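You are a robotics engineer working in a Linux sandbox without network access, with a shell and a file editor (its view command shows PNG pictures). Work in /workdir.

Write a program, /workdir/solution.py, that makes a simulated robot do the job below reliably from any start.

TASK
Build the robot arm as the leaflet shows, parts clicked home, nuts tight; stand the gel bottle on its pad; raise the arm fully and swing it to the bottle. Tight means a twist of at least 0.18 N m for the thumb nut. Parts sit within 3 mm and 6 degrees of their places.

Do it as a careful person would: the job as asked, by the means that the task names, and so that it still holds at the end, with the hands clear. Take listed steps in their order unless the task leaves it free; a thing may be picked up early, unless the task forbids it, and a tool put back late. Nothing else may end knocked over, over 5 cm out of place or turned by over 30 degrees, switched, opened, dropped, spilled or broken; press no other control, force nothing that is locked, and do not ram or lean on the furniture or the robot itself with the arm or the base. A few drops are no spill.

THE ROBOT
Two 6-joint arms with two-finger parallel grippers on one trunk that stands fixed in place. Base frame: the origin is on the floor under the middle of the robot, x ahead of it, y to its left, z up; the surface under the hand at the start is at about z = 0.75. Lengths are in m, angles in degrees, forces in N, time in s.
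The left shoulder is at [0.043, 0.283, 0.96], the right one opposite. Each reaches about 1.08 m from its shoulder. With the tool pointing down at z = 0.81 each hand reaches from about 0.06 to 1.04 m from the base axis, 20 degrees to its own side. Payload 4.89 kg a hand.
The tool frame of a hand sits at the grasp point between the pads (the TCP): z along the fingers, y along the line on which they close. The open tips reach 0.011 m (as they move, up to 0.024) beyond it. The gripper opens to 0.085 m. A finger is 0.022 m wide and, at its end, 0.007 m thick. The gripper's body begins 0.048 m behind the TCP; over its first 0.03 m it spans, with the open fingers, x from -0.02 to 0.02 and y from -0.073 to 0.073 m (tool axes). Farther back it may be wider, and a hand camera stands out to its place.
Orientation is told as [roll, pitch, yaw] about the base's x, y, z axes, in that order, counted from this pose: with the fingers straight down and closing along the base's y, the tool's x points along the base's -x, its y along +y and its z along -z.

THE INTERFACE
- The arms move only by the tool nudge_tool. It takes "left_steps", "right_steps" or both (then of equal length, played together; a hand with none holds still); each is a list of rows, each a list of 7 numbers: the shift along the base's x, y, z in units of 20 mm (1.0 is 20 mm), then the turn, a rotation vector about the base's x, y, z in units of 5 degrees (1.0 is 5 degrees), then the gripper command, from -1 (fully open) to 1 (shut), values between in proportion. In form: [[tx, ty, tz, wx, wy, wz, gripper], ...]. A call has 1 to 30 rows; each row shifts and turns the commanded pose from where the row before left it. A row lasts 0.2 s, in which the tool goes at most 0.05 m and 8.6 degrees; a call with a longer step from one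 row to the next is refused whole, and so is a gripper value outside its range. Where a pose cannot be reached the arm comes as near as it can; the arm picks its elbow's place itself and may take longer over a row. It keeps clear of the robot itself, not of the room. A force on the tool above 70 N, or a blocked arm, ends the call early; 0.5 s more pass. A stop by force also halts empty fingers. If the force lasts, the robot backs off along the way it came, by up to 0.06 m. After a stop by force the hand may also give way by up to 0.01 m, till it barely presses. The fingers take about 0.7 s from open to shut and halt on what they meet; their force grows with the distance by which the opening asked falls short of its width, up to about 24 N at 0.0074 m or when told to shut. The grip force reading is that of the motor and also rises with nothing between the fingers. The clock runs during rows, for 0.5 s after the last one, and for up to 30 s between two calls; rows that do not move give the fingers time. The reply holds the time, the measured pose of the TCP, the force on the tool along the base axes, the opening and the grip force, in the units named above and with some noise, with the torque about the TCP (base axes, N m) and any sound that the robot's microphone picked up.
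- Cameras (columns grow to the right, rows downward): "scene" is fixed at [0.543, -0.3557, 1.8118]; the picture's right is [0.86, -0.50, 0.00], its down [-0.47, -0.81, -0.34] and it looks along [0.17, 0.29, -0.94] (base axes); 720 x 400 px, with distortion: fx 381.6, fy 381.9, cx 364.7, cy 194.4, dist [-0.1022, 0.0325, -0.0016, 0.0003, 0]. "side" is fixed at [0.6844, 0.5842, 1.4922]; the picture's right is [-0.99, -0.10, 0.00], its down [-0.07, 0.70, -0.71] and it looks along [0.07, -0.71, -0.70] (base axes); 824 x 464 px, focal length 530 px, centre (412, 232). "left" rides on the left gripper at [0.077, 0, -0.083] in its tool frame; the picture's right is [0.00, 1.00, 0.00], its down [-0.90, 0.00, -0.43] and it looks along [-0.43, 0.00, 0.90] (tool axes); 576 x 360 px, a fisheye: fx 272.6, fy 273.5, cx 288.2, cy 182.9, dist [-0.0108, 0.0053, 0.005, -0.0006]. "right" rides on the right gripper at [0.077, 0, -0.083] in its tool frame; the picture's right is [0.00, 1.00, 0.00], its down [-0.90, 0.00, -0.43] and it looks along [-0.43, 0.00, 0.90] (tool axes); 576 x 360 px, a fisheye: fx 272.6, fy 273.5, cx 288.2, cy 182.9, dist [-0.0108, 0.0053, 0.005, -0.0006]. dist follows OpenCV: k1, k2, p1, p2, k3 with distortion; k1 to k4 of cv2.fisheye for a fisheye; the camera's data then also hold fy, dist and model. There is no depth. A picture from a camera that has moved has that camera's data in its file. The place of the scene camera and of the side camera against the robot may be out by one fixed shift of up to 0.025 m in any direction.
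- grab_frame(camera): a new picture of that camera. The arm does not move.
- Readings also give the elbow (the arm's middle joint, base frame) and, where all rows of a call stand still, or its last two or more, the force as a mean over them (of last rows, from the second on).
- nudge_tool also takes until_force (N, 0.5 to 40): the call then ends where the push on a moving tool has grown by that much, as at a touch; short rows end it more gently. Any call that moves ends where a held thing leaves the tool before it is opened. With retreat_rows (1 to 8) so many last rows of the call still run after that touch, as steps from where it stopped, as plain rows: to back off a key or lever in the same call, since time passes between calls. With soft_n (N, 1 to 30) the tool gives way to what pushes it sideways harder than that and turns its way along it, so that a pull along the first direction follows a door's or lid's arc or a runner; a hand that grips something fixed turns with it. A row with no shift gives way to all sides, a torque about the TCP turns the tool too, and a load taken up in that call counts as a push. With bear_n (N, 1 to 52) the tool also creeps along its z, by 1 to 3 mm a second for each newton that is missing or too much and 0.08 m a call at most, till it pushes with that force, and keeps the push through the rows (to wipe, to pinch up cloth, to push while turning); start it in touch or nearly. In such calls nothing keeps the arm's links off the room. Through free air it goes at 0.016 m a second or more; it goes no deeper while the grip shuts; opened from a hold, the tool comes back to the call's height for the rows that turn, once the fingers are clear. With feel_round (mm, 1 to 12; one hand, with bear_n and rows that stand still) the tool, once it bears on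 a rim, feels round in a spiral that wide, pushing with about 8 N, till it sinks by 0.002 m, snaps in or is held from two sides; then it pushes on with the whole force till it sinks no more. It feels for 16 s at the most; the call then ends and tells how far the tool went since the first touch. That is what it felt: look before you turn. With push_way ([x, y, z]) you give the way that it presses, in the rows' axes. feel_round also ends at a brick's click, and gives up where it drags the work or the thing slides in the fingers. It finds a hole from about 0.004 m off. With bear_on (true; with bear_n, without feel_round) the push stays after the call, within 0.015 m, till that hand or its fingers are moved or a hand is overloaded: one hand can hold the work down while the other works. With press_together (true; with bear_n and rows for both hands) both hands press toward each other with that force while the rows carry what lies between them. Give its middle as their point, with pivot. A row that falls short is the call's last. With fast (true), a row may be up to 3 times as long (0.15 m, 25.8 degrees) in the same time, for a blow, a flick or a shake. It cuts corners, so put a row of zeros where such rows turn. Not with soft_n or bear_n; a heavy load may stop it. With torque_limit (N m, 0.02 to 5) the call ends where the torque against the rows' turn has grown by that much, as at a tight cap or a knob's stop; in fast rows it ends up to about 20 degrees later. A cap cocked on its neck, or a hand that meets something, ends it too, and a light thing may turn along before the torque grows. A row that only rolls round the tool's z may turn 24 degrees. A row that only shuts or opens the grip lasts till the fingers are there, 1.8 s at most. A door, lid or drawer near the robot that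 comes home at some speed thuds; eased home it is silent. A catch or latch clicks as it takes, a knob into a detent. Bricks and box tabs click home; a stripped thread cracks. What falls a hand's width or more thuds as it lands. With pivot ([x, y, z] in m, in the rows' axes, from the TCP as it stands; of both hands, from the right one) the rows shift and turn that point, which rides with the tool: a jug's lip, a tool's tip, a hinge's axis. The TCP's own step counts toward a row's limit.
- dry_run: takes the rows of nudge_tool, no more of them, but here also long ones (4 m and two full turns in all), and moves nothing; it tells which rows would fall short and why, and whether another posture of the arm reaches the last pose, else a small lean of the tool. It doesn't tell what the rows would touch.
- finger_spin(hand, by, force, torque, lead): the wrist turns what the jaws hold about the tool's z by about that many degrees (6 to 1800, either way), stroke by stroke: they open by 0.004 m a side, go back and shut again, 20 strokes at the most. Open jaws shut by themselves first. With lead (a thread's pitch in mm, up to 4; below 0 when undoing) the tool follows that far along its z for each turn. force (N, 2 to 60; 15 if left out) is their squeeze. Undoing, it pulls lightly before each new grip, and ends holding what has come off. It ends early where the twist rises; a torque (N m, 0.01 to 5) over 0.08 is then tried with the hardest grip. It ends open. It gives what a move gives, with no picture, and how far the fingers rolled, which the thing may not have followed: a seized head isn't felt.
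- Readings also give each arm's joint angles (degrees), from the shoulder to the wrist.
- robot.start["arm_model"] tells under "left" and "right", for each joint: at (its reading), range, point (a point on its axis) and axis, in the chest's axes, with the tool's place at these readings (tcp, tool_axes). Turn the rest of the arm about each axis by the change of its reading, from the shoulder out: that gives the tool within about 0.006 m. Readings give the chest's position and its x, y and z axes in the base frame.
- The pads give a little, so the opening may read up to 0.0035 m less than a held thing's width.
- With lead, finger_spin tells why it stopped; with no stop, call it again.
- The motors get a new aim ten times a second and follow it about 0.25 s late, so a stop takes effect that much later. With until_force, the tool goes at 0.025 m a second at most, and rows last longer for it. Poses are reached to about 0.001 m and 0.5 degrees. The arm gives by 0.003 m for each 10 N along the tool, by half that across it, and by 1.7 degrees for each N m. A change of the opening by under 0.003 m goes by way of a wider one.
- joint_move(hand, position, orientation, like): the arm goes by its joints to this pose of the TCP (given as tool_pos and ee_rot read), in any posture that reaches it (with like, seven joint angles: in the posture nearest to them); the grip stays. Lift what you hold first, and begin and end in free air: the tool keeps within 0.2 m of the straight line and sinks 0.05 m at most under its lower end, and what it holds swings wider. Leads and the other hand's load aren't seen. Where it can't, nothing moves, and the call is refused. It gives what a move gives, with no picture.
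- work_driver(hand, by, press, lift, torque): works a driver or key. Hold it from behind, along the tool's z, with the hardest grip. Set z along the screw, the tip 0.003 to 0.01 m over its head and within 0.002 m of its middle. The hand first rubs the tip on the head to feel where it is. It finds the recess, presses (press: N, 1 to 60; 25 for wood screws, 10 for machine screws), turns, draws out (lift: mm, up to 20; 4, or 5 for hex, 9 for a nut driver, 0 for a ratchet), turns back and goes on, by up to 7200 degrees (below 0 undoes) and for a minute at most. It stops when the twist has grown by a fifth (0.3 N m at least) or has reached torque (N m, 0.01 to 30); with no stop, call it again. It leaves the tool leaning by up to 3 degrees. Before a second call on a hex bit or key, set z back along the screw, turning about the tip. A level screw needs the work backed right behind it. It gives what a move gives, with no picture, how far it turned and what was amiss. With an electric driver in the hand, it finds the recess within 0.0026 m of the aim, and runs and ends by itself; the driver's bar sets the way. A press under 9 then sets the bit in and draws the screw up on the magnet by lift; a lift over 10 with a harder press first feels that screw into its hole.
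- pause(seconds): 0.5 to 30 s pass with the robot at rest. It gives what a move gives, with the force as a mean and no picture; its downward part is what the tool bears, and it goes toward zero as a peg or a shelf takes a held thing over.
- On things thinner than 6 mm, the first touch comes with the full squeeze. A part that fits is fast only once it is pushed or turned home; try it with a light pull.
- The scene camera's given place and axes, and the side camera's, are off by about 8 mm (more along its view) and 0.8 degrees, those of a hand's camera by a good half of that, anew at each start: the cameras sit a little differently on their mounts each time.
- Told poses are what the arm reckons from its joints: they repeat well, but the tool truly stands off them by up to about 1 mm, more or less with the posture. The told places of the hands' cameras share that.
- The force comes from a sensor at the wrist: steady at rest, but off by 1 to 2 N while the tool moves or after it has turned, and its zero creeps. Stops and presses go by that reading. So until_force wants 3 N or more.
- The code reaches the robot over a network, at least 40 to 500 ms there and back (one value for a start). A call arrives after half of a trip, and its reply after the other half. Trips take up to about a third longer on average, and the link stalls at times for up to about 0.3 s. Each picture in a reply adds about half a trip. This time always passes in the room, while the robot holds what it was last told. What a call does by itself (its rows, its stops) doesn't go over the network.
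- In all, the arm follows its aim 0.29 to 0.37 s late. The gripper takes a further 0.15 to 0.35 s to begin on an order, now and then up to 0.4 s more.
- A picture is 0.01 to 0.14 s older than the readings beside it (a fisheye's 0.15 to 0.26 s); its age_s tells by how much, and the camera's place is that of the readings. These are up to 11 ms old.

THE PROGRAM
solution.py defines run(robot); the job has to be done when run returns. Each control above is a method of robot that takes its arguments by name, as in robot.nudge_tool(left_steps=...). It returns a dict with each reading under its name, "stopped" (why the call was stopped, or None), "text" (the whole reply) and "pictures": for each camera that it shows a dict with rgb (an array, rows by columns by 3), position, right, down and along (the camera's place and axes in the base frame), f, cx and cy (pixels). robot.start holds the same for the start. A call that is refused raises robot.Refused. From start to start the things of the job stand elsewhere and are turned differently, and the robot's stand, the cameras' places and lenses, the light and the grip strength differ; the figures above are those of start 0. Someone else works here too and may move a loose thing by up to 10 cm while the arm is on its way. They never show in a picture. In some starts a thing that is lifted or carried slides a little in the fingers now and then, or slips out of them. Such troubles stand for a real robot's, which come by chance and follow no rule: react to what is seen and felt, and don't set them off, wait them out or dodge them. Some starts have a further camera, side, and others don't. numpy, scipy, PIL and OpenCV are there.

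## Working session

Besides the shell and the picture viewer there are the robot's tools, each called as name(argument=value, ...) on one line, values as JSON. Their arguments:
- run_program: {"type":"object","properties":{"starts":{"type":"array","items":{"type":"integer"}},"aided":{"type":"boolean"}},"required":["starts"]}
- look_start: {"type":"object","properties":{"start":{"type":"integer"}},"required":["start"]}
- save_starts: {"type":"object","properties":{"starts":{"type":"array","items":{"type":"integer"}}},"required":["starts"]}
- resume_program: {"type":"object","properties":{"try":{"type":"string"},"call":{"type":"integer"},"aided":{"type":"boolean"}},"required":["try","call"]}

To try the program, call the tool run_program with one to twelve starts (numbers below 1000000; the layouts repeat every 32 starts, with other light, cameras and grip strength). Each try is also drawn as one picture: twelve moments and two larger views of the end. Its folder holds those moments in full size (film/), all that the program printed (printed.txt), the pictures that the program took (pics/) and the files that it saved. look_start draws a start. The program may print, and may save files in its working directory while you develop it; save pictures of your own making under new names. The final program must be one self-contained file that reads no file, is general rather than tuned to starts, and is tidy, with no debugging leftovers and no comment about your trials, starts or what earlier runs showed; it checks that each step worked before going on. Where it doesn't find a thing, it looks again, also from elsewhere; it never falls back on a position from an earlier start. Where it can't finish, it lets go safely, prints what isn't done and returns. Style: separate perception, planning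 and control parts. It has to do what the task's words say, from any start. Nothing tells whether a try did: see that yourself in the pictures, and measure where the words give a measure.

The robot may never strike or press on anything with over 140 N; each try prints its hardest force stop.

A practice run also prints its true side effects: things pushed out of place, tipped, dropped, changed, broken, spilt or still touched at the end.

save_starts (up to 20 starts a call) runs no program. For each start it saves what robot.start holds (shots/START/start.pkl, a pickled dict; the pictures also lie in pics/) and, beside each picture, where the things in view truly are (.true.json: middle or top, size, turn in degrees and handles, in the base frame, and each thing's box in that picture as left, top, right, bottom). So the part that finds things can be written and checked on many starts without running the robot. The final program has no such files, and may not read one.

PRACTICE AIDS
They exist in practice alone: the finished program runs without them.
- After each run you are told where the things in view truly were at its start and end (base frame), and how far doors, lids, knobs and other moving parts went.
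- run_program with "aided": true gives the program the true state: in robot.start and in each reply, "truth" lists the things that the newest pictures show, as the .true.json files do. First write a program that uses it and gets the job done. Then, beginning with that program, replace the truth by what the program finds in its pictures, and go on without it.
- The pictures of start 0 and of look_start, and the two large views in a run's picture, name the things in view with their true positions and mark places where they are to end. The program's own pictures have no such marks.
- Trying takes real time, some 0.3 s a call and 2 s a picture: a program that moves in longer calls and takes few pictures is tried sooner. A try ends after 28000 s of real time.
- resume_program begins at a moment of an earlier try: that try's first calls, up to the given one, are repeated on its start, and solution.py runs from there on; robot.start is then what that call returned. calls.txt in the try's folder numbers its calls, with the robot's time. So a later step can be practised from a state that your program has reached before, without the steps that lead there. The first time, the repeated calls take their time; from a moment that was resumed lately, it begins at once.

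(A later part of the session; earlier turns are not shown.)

View /workdir/tmp/a.png

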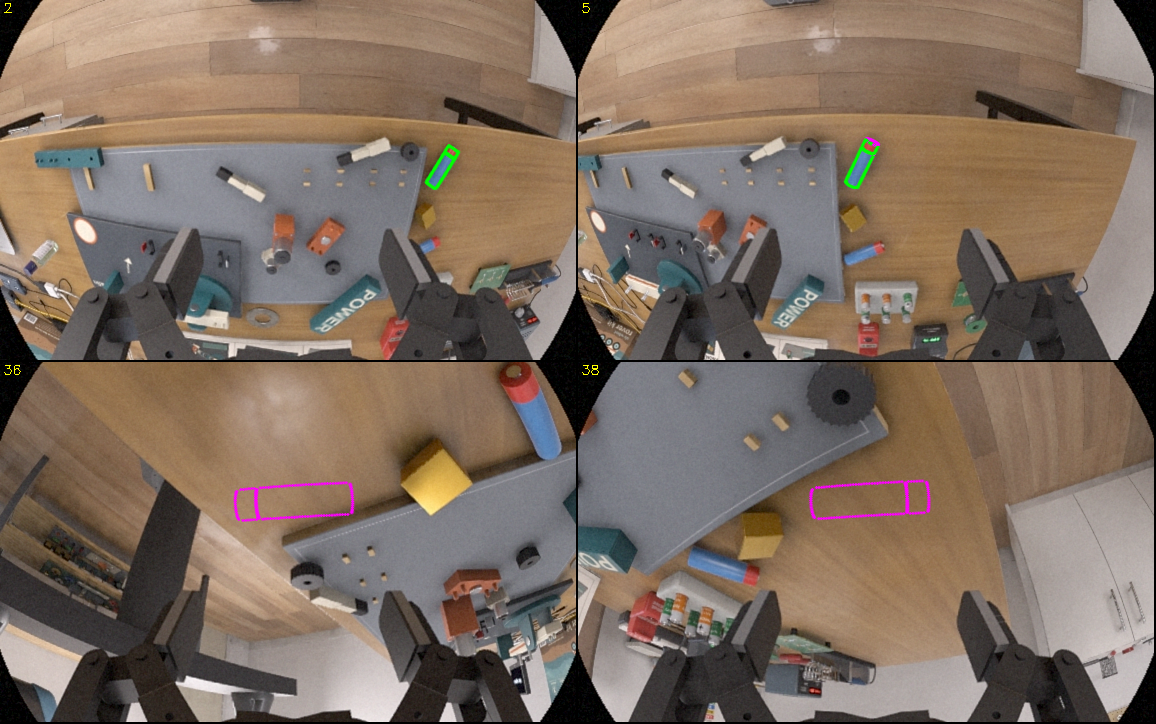

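```bash
cd /workdir && ls && wc -l src/*.py && ls runs | tail -20
```

```text
dev
pics
runs
shots
solution.py
src
start0
tmp
   255 src/10_geometry.py
   169 src/20_models.py
   146 src/25_kinds.py
    85 src/30_camera.py
   172 src/35_colour.py
   116 src/40_edges.py
    60 src/45_base.py
   244 src/47_world.py
    25 src/50_clutter.py
   134 src/52_tracking.py
    51 src/55_terrain.py
    91 src/60_arm.py
   234 src/62_grasps.py
    96 src/65_routes.py
   130 src/70_control.py
   144 src/75_rig.py
   283 src/80_job.py
  2435 total
029_start52
029_start54
029_start55
029_start56
030_start36
030_start37
030_start58
030_start60
030_start61
030_start62
031_start60
032_start60
033_start60
034_start60
035_start64
035_start65
035_start66
035_start70
035_start71
035_start72
```

```bash
cd /workdir && cat src/80_job.py
```

```text
# --------------------------------------------------------------------------------------
# Control: the job
# --------------------------------------------------------------------------------------

TIGHT = 0.25


class Builder:
    """Does the leaflet's steps and checks each one."""

    def __init__(self, robot):
        self.rig = Rig(robot)
        self.setbacks = (Setback, robot.Refused, ValueError)
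        self.shunned = []
        self.posed = False

    @property
    def world(self):
        return self.rig.world

    def remaining(self):
        """The steps that are still to be done: names, actions and how often each may be tried."""
        steps = [] if self.world else [("find the kit", self.rig.survey, 4)]
        for kind in dict.fromkeys(LEAFLET):
            if not self.world or self.world.vacancies(kind):
                steps.append((f"fit {'a' if len(kind.seats) > 1 else 'the'} {kind.name}",
                              functools.partial(self.fit, kind), 6 + 8 * len(kind.seats)))
        return steps + [("raise and swing the arm", self.finish, 10)] * (not self.posed)

    def work(self):
        """Goes on till the job is done or a step has used up its tries."""
        tried = collections.Counter()
        while self.remaining():
            name, action, tries = self.remaining()[0]
            tried[name] += 1
            if tried[name] > tries:
                break
            try:
                self.rig.catch_up()
                action()
            except self.setbacks as setback:
                print("Setback:", setback)
                self.free_hands()
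        for hand in self.rig.hands:
            with contextlib.suppress(*self.setbacks):
                self.rig.park(hand)

    def finish(self):
        self.posed = self.pose_arm(RAISED, SWUNG)

    def fit(self, kind):
        """Carries a part of this kind once: home, or to where it can be taken better."""
        world, self.posed = self.world, False
        if kind is FOREARM and not self.pose_arm(0, 0):
            return
        part = self.inspect(kind)
        threaded = [s for s in world.vacancies(kind) if kind is NUT
                    and np.linalg.norm((world.place(s) - part.pose)[:3, 3]) < 7.5]
        plan = plan_transfer(part, threaded or world.vacancies(kind), world, self.rig.arms,
                             self.shunned)
        if plan is None:
            raise Setback(f"there is no way to take the {kind.name}")
        hand = self.rig.engage(plan.arm)
        self.pick(hand, part, plan)
        if not threaded:
            hand.move(plan.arm.drawn_in(lifted(hand.pose, 25), 0), step=10, rest=0)
        if plan.seat is None:
            self.set_down(hand, plan.goal)
        else:
            if not threaded:
                self.insert(hand, plan.seat)
            if kind is NUT:
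                self.tighten(hand)
            self.let_go(hand, part, world.place(plan.seat))
            self.confirm(hand, part, plan.seat)
        self.shunned.clear()

    def inspect(self, kind):
        """The loose part of this kind that is easiest to fit, after a close look at it."""
        world, rig = self.world, self.rig
        if sum(p.kind is kind for p in world.parts) < len(kind.seats):
            rig.seek(kind)
        options = [(p, plan_transfer(p, world.vacancies(kind), world, rig.arms, self.shunned))
                   for p in world.parts if p.kind is kind and not p.seated]
        if not options:
            raise Setback(f"no loose {kind.name} is to be seen")
        part, plan = min(options, key=lambda option: option[1].cost if option[1] else np.inf)
        hand = rig.engage(plan.arm) if plan else rig.nearer_hand(part.middle)
        views = rig.look_at(hand, kind.shape, part.pose, [part])
        if not examine(part, views, world):
            rig.lose(part)
            raise Setback(f"the {kind.name} isn't where it was")
        rig.check_parts(views, [part])
        return part

    def pick(self, hand, part, plan):
        world, name = self.world, part.kind.name
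        tool = plan.start @ plan.grasp
        self.shunned.append(tool)
        hand.opening = 85.0
        self.rig.travel(hand, hover_over(hand.arm, tool, hand_hull(85), Terrain(world)))
        move = correction(part, hand.look(), world)
        if move is None:
            raise Setback(f"the {name} doesn't lie as it did")
        tool, part.pose = move @ tool, move @ part.pose
        hand.grip(widest_opening(tool, plan.width, Terrain(world, [part]), 20))
        try:
            self.close_in(hand, tool, f"the {name}", plan.width, part.kind.bulge)
        finally:
            if hand.gap < 3:
                self.rig.lose(part)
        hand.load, hand.held, hand.origin = part, inv(plan.grasp), move @ plan.start

    def close_in(self, hand, tool, name, width, bulge=3.0):
        """Lowers the open fingers to the grasp and shuts them on something of that width."""
        out = way_out(tool)
        hand.feel(shift(out * min(30, (hand.pose - tool)[:3, 3] @ out)) @ tool, tool, force=5)
        if np.linalg.norm((hand.pose - tool)[:3, 3]) > 2.5:
            raise Setback(f"the fingers met something on their way to {name}")
        hand.grip(0)
        if not -3.6 < hand.gap - width < bulge:
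            raise Setback(f"the fingers shut to {hand.gap:.0f} mm on {name}")

    def withdraw(self, hand):
        hand.move(hover_over(hand.arm, hand.pose, hand_hull(85), Terrain(self.world)), step=8)

    def set_down(self, hand, goal, margin=20):
        """Stands the load on the ground, by feel."""
        tool = goal @ inv(hand.held)
        self.rig.carry(hand, hand.arm.drawn_in(lifted(tool, 15), 0), lifted(tool, 8),
                       lifted(tool, -3), margin=margin)
        hand.load.flat = True
        self.let_go(hand, hand.load, goal)

    def bring_over(self, hand, goal):
        """Carries the load to just above the goal and sees how it sits in the fingers."""
        part = hand.load
        terrain = Terrain(self.world, [part])
        points = apply(goal, part.kind.shape.patches[:, :3])
        height = np.clip(8 - terrain.clearance(terrain.wide, points), 12, 34)
        if self.rig.carry(hand, hand.arm.drawn_in(lifted(goal, height) @ inv(hand.held), 0)):
            hand.move(hand.arm.drawn_in(lifted(hand.pose, 8), 0), step=4)
        view = hand.look()
        seen = fit_held(part, view, self.world)
        if seen is None:
            raise Setback(f"the {part.kind.name} doesn't sit in the fingers as it should")
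        part.pose, hand.held = seen, inv(hand.pose) @ seen
        return view

    def insert(self, hand, seat):
        """Puts the load on its seat and pushes it home."""
        world, kind = self.world, hand.load.kind
        for _ in range(3):
            view = self.bring_over(hand, world.place(seat))
            self.rig.follow_base([view])
            tool = sight_seat(kind, seat, view, world) @ inv(hand.held)
            above = lifted(tool, hand.pose[2, 3] - tool[2, 3])
            hand.move(above, step=3)
            if self.push_home(hand, kind, tool):
                return
            hand.move(lifted(hand.pose, above[2, 3] - hand.pose[2, 3]), step=5)
        raise Setback(f"the {kind.name} doesn't go home")

    def push_home(self, hand, kind, tool):
        """Presses harder and harder, and feels round where the load catches. True if it's home."""
        hand.sounds = ""
        hand.feel(lifted(tool, -2), force=4)
        if kind is BOTTLE:
            return True

        def height():
            return hand.pose[2, 3] - tool[2, 3]

        def home():
            return "snap" in hand.sounds if kind.clicks else height() < (9 if kind is NUT else 2)

        for force in (8, 11, 14) if kind is WEIGHT else (8, 11, 14, 20, 26):
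            entered = height() < 6
            if force == (14 if entered else 11):
                hand.press(force, -Z, feel_round=4)
            elif force == 8 or entered:
                hand.press(force, -Z)
            if home():
                break
        done = home()
        if not (done and kind is NUT):
            hand.press(3, -Z)
        return done

    def tighten(self, hand):
        for _ in range(6):
            if hand.spin(1800, TIGHT):
                return
        raise Setback("the nut doesn't get tight")

    def let_go(self, hand, part, place):
        """Opens a little and draws the fingers off the part, which is then taken to be at place."""
        hand.load, part.pose = None, place
        terrain = Terrain(self.world, [part])
        if hand.opening == 0:
            hand.grip(widest_opening(hand.pose, hand.gap, terrain, 13))
        self.withdraw(hand)

    def confirm(self, hand, part, seat):
        part.seat = seat
        hand.grip(85.0)
        view = hand.look()
        track_base(self.world, [view])
        if misfit(part, [view], self.world) > 2.5:
            views = self.rig.look_at(hand, part.kind.shape, part.pose, [part])
            track_base(self.world, views)
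            if misfit(part, views, self.world) > 3.5:
                part.seat = None
                raise Setback(f"the {part.kind.name} doesn't sit in its place")

    def pose_arm(self, raised, swung):
        """True if the kit's arm is seen to stand at these angles; otherwise moves it there."""
        world, rig = self.world, self.rig
        hand = rig.engage(plan_arm_move(rig.arms, world, raised, swung)[0])
        lever = world.base @ arm_pose(world.raised, world.swung)
        views = rig.look_at(hand, LEVER, lever, world.parts, 220)
        rig.follow_base(views, read_joints)
        rig.check_parts(views)
        if raised and world.vacancies(BOTTLE):
            return False
        if abs(world.raised - raised) < 0.9 and abs(world.swung - swung) < 1.5:
            return True
        self.move_arm(raised, swung)
        return False

    def move_arm(self, raised, swung):
        """Takes the kit's arm up or down till it bears on its stop, then swings it."""
        world = self.world
        arm, grasp = plan_arm_move(self.rig.arms, world, raised, swung)
        levers = [world.base @ arm_pose(at, world.swung)
                  for at in np.linspace(world.raised, raised, 14)]
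        hand = self.rig.engage(arm)
        hand.opening = 48.0
        self.rig.travel(hand, hover_over(arm, levers[0] @ grasp, hand.hull(), Terrain(world)))
        self.close_in(hand, levers[0] @ grasp, "the kit's arm", 30)
        hand.move(*(lever @ grasp for lever in levers), step=3)
        for force in (10, 3):
            hand.press(force, levers[-1][:3, 2] * (1 if raised else -1))
        held = inv(world.base @ swing_pose(world.swung)) @ hand.pose
        hand.move(*(world.base @ swing_pose(at) @ held
                    for at in np.linspace(world.swung, swung, 14)), step=3)
        hand.grip(48.0)
        world.move(world.base, raised, swung)
        self.withdraw(hand)

    def free_hands(self):
        for hand in self.rig.hands:
            for _ in range(3):
                with contextlib.suppress(*self.setbacks):
                    self.free(hand)
                    break

    def free(self, hand):
        """Puts away what the hand holds, and lifts it off the work."""
        if hand.load:
            with contextlib.suppress(*self.setbacks):
                place = plan_release(hand.load, hand.held, hand.origin, hand.arm, self.world)
                self.set_down(hand, place, 60 if place is hand.origin else 0)
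        if hand.load:
            place = self.world.settled(hand.load.kind, hand.load.pose)
            hand.feel(lifted(hand.pose, place[2, 3] - hand.load.pose[2, 3] - 3), force=4)
            self.let_go(hand, hand.load, hand.load.pose)
        if hand.dropped:
            self.rig.lose(hand.dropped)
            hand.dropped, self.shunned = None, []
        if self.world and hand.pose[2, 3] < 950:
            if hand.opening == 0:
                hand.grip(min(hand.gap + 8, 85))
            self.withdraw(hand)


def run(robot):
    builder = Builder(robot)
    builder.work()
    undone = [name for name, _, _ in builder.remaining()]
    print("Not done: " + "; ".join(undone) if undone else "The arm is built, raised and swung.")
```

```bash
cd /workdir && cat src/52_tracking.py src/75_rig.py
```

```text
# --------------------------------------------------------------------------------------
# Perception: close looks at things whose places are roughly known
# --------------------------------------------------------------------------------------

def examine(part, views, world):
    """Finds out how a loose part lies. False if it isn't where it was."""
    evidences = [Evidence(v, world.things([part]), part) for v in views]
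    search = Search(part.kind, evidences, world, [part])
    body = apply(part.pose, part.kind.solids[0].corners.mean(0))
    best = search.best(search.fits(part.pose, 6) + search.near(body, -0.7), FLIPS + TUMBLES)
    if best.merit < 0.6:
        around = body + 20 * np.array([X, -X, Y, -Y])
        best = search.best([best, *(s for at in around for s in search.near(at))], FLIPS)
    best = search.best([best, *search.fits(best.pose)], FLIPS)
    if not best.flat and search.lies_flat(best.pose):
        best = search.fit(best.pose, True)
    part.merit = best.merit
    if best.merit < 0.45:
        return False
    part.pose, part.flat = best.pose, best.flat
    return True


def correction(part, view, world):
    """The small move that brings the part's believed pose to the one seen, or None."""
    shape = part.kind.shape
    doubt = [2, 2, 0.3, 0.1, 0.1, 3] if part.flat else [2, 2, 0.7, 1.5, 1.5, 3]
    fit, reverse = (fit_edges(shape, T, [view], doubt, 7, world.screens([part]))
                    for T in (part.pose, part.pose @ turn(Z, 180, shape.middle)))
    matcher = Matcher(shape, [Evidence(view, world.things([part]), part)])
    there = (merit_of(fit, matcher) > 0.25 and np.linalg.norm(fit.values[:3]) < 5
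             and fit.support > reverse.support - 0.06)
    return fit.pose @ inv(part.pose) if there else None


def fit_held(part, view, world):
    """A part's pose between the pads, as it was taken or has slid a little since; or None."""
    shape, screens = part.kind.shape, world.screens([part])
    matcher = Matcher(shape, [Evidence(view, world.things([part]), part)])

    def fit(T, doubt):
        return fit_edges(shape, T, [view], doubt, 6, screens, view.tool)

    def worth(fit):
        return fit.weight + 0.02 * matcher.paint_scores([fit.pose])[0]

    best = fit(part.pose, [1.5, 0.6, 0.8, 0.2, 1.2 if part.flat else 3, 0.2])
    poses = view.tool @ _slides(shape, inv(view.tool) @ part.pose)
    likeliest = poses[np.argsort(-matcher.scores(poses))[:12]]
    slid = max((fit(T, [4, 0.6, 4, 0.2, 8, 0.2]) for T in likeliest), key=worth)
    if worth(slid) > worth(best) + 0.35 * best.wanted + 4:
        best = slid
    near = (np.linalg.norm(apply(best.pose, shape.middle) - part.middle) < 10
            and angle(best.pose[:3, 2], part.pose[:3, 2]) < (5 if part.kind is NUT else 15))
    return best.pose if near and merit_of(best, matcher) > 0.1 else None


def _slides(shape, held):
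    """The poses in the tool's frame to which a part can slide and turn between the pads."""
    steps = [(x, 0, z, 0, pitch, 0) for x, z, pitch in
             itertools.product(range(-24, 25, 3), range(-9, 49, 3), range(-72, 73, 8))]
    poses = shift(0, 0, 18) @ twists(np.array(steps, float)) @ shift(0, 0, -18) @ held
    x, _, z = np.moveaxis(carried(poses, shape.patches[::2, :3]), -1, 0)
    return poses[np.sum((np.abs(x) < 11) & (np.abs(z - 5) < 19), 1) > 1]


def vanished(world, views, but=()):
    """The movable parts whose places lie in plain view and show none of their paints."""
    evidences = [Evidence(v) for v in views]

    def gone(part):
        points = apply(part.pose, part.kind.shape.patches[::3, :3]) + Z
        agreements = [Matcher(part.kind.shape, [e]).agreement(part.pose)[0] for e in evidences
                      if np.linalg.norm(e.view.eye - part.middle) < 400
                      and angle(e.view.eye - part.middle, Z) < 65
                      and e.view.sees(points, world.screens([part])).mean() > 0.9]
        return max(agreements, default=0) < -1.2

    return [p for p in world.parts if p not in but and (p.kind is BOTTLE or not p.seated)
            and gone(p)]


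def track_base(world, views, play=(1.0, 1.0), reach=6):
    """Follows small moves of the base and its joints. False if it isn't where it was."""
    shapes, tiers, seats = zip(*world.mounted())

    def state(values):
        return world.base @ twist(values[:6]), world.raised + values[6], world.swung + values[7]

    def poses_for(values):
        poses = _tiers(*state(values))
        return [poses[tier] @ seat for tier, seat in zip(tiers, seats)]

    screens = [(p.kind.shape, p.pose, 1.0) for p in world.parts if not p.seated]
    fit = adjust(shapes, poses_for, [2, 2, 0.5, 0.02, 0.02, 0.7, *play], views, reach, screens)
    if fit.support < 0.3:
        return False
    world.move(*state(fit.values))
    return True


def read_joints(world, views):
    """Finds how far the arm is raised and swung, wherever it stands."""
    solids = [s.moved(seat) for shape, tier, seat in world.mounted() if tier == 2
              for s in shape.solids]
    matcher = Matcher(Shape(solids, 4.0, 6.0), [Evidence(v) for v in views])
    angles = list(itertools.product(np.arange(0, RAISED + 1, 1.25), np.arange(-3, SWUNG + 2, 1.5)))
    scores = matcher.paint_scores([world.base @ arm_pose(*a) for a in angles])
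    world.move(world.base, *angles[np.argmax(scores)])
    return track_base(world, views, (3, 3), 8) and track_base(world, views, (2, 2), 4)


def sight_seat(kind, seat, view, world):
    """Where the seat is, judged by the part that it lies on, if it lies on one."""
    for host in world.parts:
        if host.seated and host.kind is kind.host:
            fit = fit_edges(host.kind.shape, host.pose, [view], [0.6, 0.6, 0.2, 0.05, 0.05, 0.5], 3,
                            world.screens([host]))
            return fit.pose @ inv(host.seat) @ seat
    return world.place(seat)


def misfit(part, views, world):
    """How far a part's corners stand off their places, at most; infinite if it isn't there."""
    shape = part.kind.shape
    doubt = [0.7, 0.7, 4, 2, 2, 1]
    fits = [fit_edges(shape, part.pose, views, doubt, 4, world.screens([part]), part.pose,
                      (0, 0, height, 0, 0, 0)) for height in (0, 3.5, 7)]
    fit = max(fits, key=lambda f: f.weight - 0.3 * f.values[2])
    if fit.support < 0.3:
        return np.inf
    return np.abs(apply(inv(part.pose) @ fit.pose, shape.corners) - shape.corners).max()


# --------------------------------------------------------------------------------------
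# Control: going about the room and looking at it
# --------------------------------------------------------------------------------------

# Places from which both hands look down on the table: x, the left hand's y, the right hand's y.
STATIONS = [(550, 50, -480), (550, 280, -200), (740, 280, -200), (880, 280, -250),
            (860, 80, -480), (720, 50, -480)]
FURTHER_STATIONS = [(640, 380, -100), (820, 380, -100), (820, -100, -600), (640, -100, -600)]


class Rig:
    """The two hands, of which one works at a time, and what they have seen of the room."""

    def __init__(self, robot):
        self.hands = [Hand(robot, side) for side in ("left", "right")]
        self.arms = [hand.arm for hand in self.hands]
        self.world = None
        self.astray, self.base_astray = [], False
        self.heights = itertools.cycle((1000, 1060, 985, 1030))

    def travel(self, hand, goal):
        hand.move(*route(hand.arm, hand.pose, goal, hand.hull(), Terrain(self.world), 20))

    def carry(self, hand, *goals, margin=20):
        """Takes the load over the first goal and feels down through all. True if it touched."""
        terrain = Terrain(self.world, [hand.load])
        hand.carry(*route(hand.arm, hand.pose, goals[0], hand.hull(), terrain, margin)[:-1])
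        return hand.feel(*goals, force=4)

    def park(self, hand):
        if np.linalg.norm((hand.pose - hand.arm.rest)[:3, 3]) > 20:
            hand.move(hand.arm.drawn_in(lifted(hand.pose, max(1000 - hand.pose[2, 3], 0)), 0),
                      hand.arm.rest, step=40, rest=0)

    def engage(self, arm):
        """The hand of this arm, with the other one out of its way."""
        hand, other = sorted(self.hands, key=lambda h: h.arm is not arm)
        self.park(other)
        return hand

    def sweep(self, stations, height):
        views = []
        for x, *ys in stations:
            move_together(self.hands, [arm.drawn_in(shift(x, y, height) @ DOWN)
                                       for arm, y in zip(self.arms, ys)])
            views += [hand.look() for hand in self.hands]
        return views

    def survey(self):
        """Finds the base, fits the cameras' mounts to it, and finds the board and the parts."""
        for hand in self.hands:
            hand.camera = Camera()
        views = self.sweep(STATIONS, next(self.heights))
        for hand in self.hands:
            balance(hand.camera, [v for v in views if v.camera is hand.camera])
        base = find_base(views)
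        if base is None:
            base = find_base(views + self.overview())
        if base is None:
            raise Setback("the base isn't to be seen")
        overview, fits = list(views), []
        for arm in self.arms:
            hand = self.engage(arm)
            target = apply(base, BASE.middle) + [0, 40 * arm.sign, 0]
            for bearing, slant in ((80, 25), (0, 40), (-85, 35)):
                hand.move(arm.drawn_in(arm.look_pose(target, 240, bearing, slant)))
                views.append(hand.look())
            fits.append(calibrate(hand.camera, [v for v in views if v.camera is hand.camera], base))
        if min(fit.support for fit in fits) < 0.4:
            raise Setback("the base doesn't look as it should")
        base = blend(fits[0].pose, fits[1].pose, 0.5)
        world = World(base, find_board(overview, base))
        find_parts(LEAFLET, views, world)
        world.clutter = find_clutter(views, world)
        self.world = world

    def look_at(self, hand, shape, T, but=(), distance=150):
        """Two close views of the posed shape."""
        hand.opening = 85.0
        views = []
        for tool in viewpoints(hand.arm, shape, T, self.world.screens(but), Terrain(self.world),
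                               hand.pose, distance):
            self.travel(hand, tool)
            views.append(hand.look())
        return views

    def nearer_hand(self, place):
        return self.engage(self.arms[int(place[1] < 0)])

    def follow_base(self, views, tracker=track_base):
        if not tracker(self.world, views):
            self.base_astray = True
            raise Setback("the base isn't where it was")

    def lose(self, part):
        self.world.remove(part)
        self.astray.append(part)

    def check_parts(self, views, but=()):
        """Looks anew for the parts that these views show to be gone from their places."""
        for part in vanished(self.world, views, but):
            self.lose(part)
        self.catch_up()

    def catch_up(self):
        """Looks for whatever has gone astray."""
        if self.base_astray:
            self.seek_base()
        while self.astray:
            part = self.astray.pop()
            if not self.seek_near(part.kind, part.middle):
                self.seek(part.kind)

    def overview(self):
        """Views of the whole workspace, from another height each time."""
        for hand in self.hands:
            self.park(hand)
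            hand.opening = 85.0
        return self.sweep(STATIONS + FURTHER_STATIONS, next(self.heights))

    def seek_base(self):
        world, views = self.world, self.overview()
        base = find_base(views, world.landmarks())
        if base is not None:
            world.move(base, world.raised, world.swung)
            track_base(world, views, (3, 3), 8)
        self.follow_base(views, read_joints)
        self.base_astray = False

    def seek(self, kind):
        return not find_parts([kind], self.overview(), self.world, WORKSPACE, 105)

    def seek_near(self, kind, place):
        hand, views = self.nearer_hand(place), []
        hand.opening = 85.0
        for bearing, slant in ((0, 8), (100, 25), (-100, 25), (10, 35)):
            tool = hand.arm.look_pose([*place[:2], TABLE + 20], 280, bearing, slant)
            self.travel(hand, hand.arm.drawn_in(tool))
            views.append(hand.look())
        track_base(self.world, views)
        region = [(at - 150, at + 150) for at in place[:2]]
        return not find_parts([kind], views, self.world, region, 105)
```

```bash
cd /workdir && ls runs/035_start65 runs/035_start65/film && sed -n 1,60p runs/035_start65/log.txt | cut -c1-220; sed -n 28,42p runs/035_start65/calls.txt | cut -c1-300
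```

```text
runs/035_start65:
calls.txt
film
film.png
log.txt
pics
printed.txt
rec
solution.py

runs/035_start65/film:
00_0s.png
01_46s.png
02_106s.png
03_161s.png
04_230s.png
05_289s.png
06_411s.png
07_517s.png
08_717s.png
09_988s.png
10_1098s.png
11_1219s.png
  0 cwd /workdir/runs/035_start65 [0.6351, -0.2355, 1.0277]
 25 calibrate [-1.55 1.91 -4.76 0.31 0.1 -0.24] [797 -199.3 759.7 0.2 0.3 -95.8] 0.62
 32 calibrate [3.51 1.93 -11.24 -0.14 -0.23 0.02] [797.2 -198.4 760.1 0.3 0.1 -95.8] 0.55
 32 #1 find_parts missing []  23s
 32 === cell t=144 clock=58
 32 #2 plan_transfer left w18 lean 0/0 cost 0.9 slack 367/75 seat [-117 -65 16] 
 32 #3 plan_transfer left w18 lean 0/0 cost 0.9 slack 221/75 seat [-117 -65 16] 
 35    !  heard: thud
 38 #4 examine False cell [601 273 760] yaw 155 tilt 0 flat moved 0.0 merit -0.35 
 38 SAY Setback: the cell isn't where it was
 47 #5 track_base True [1 0.3 -0.3 0] joints -0.3 -0.2 
 47 #6 find_parts missing ['cell']  
 78 #7 find_parts missing ['cell']  4s
 78 === cell t=315 clock=169
110 #8 find_parts missing ['cell']  4s
110 #9 plan_transfer left w18 lean 0/0 cost 0.9 slack 221/74 seat [-117 -65 16] 
116 #10 examine True cell [749 277 760] yaw 118 tilt 0 flat moved 0.5 merit 0.97 
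116 #11 vanished [] 
116 #12 plan_transfer left w18 lean 0/0 cost 0.9 slack 221/74 seat [-117 -65 16] 
118 #13 correction [0.2 -0.3 0.1 0 0 0.1] merit 0.96 
120    feel False [0.1 0 0.2 0.1 0.2 0.1] F [-0.2 0.2 0.6]
121    grip 17.5
123    carried gap 17.5
124    feel False [0.5 -0.1 -0.3 -0.1 -0.1 0] F [0.3 -0.1 0.5]
125 #14 fit_held [0.5 0.2 -0.6 0 0.4 0] merit 0.99 
125 #15 track_base True [-0.8 -0.1 0.4 0.1] joints -0.6 -0.9 
125 #16 sight_seat [0 0 0 0 0 0] 
126    above [-0.2 -0.2 20.1 0.1 0 -0.1]
127    feel True [0.1 -0.1 9.2 0 0 -0.1] F [0.5 -0.1 -0.6]
128    press 8  [0.1 0.1 5 0 -0.1 -0.1] F [-1.3 1.1 5]
129    !  heard: snap
129    press 11  [0.3 -0.1 2.1 0 -0.1 -0.1] F [-2.8 1.5 8.2]
130    press 3  [0.3 -0.1 2.1 0 0 -0.1] F [-0.8 0.3 3.3]
134 #17 track_base True [-0.2 -0.7 0.1 -0.3] joints -0.9 -1.5 
134 #18 misfit 2.0 
134 === cell t=494 clock=279
165 #19 find_parts missing ['cell']  4s
165 SAY Setback: no loose cell is to be seen
165 === cell t=558 clock=320
197 #20 find_parts missing ['cell']  4s
197 SAY Setback: no loose cell is to be seen
197 === cell t=616 clock=367
229 #21 find_parts missing ['cell']  4s
229 SAY Setback: no loose cell is to be seen
229 === cell t=683 clock=414
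261 #22 find_parts missing ['cell']  4s
261 SAY Setback: no loose cell is to be seen
261 === cell t=753 clock=461
293 #23 find_parts missing ['cell']  4s
293 SAY Setback: no loose cell is to be seen
293 === cell t=821 clock=508
325 #24 find_parts missing ['cell']  4s
325 SAY Setback: no loose cell is to be seen
325 === cell t=885 clock=554
357 #25 find_parts missing ['cell']  4s
357 SAY Setback: no loose cell is to be seen
357 === cell t=948 clock=601
389 #26 find_parts missing ['cell']  4s
389 SAY Setback: no loose cell is to be seen
389 === cell t=1017 clock=648
28 50.7 s grab_frame
29 54.3 s nudge_tool
30 54.5 s grab_frame
31 58.1 s nudge_tool
32 58.4 s grab_frame
33 91.0 s nudge_tool
34 98.0 s nudge_tool
35 99.0 s nudge_tool
36 99.3 s grab_frame
37 106.2 s nudge_tool
38 106.5 s grab_frame
39 108.7 s nudge_tool
40 113.0 s nudge_tool
41 113.3 s grab_frame
42 117.8 s nudge_tool
```

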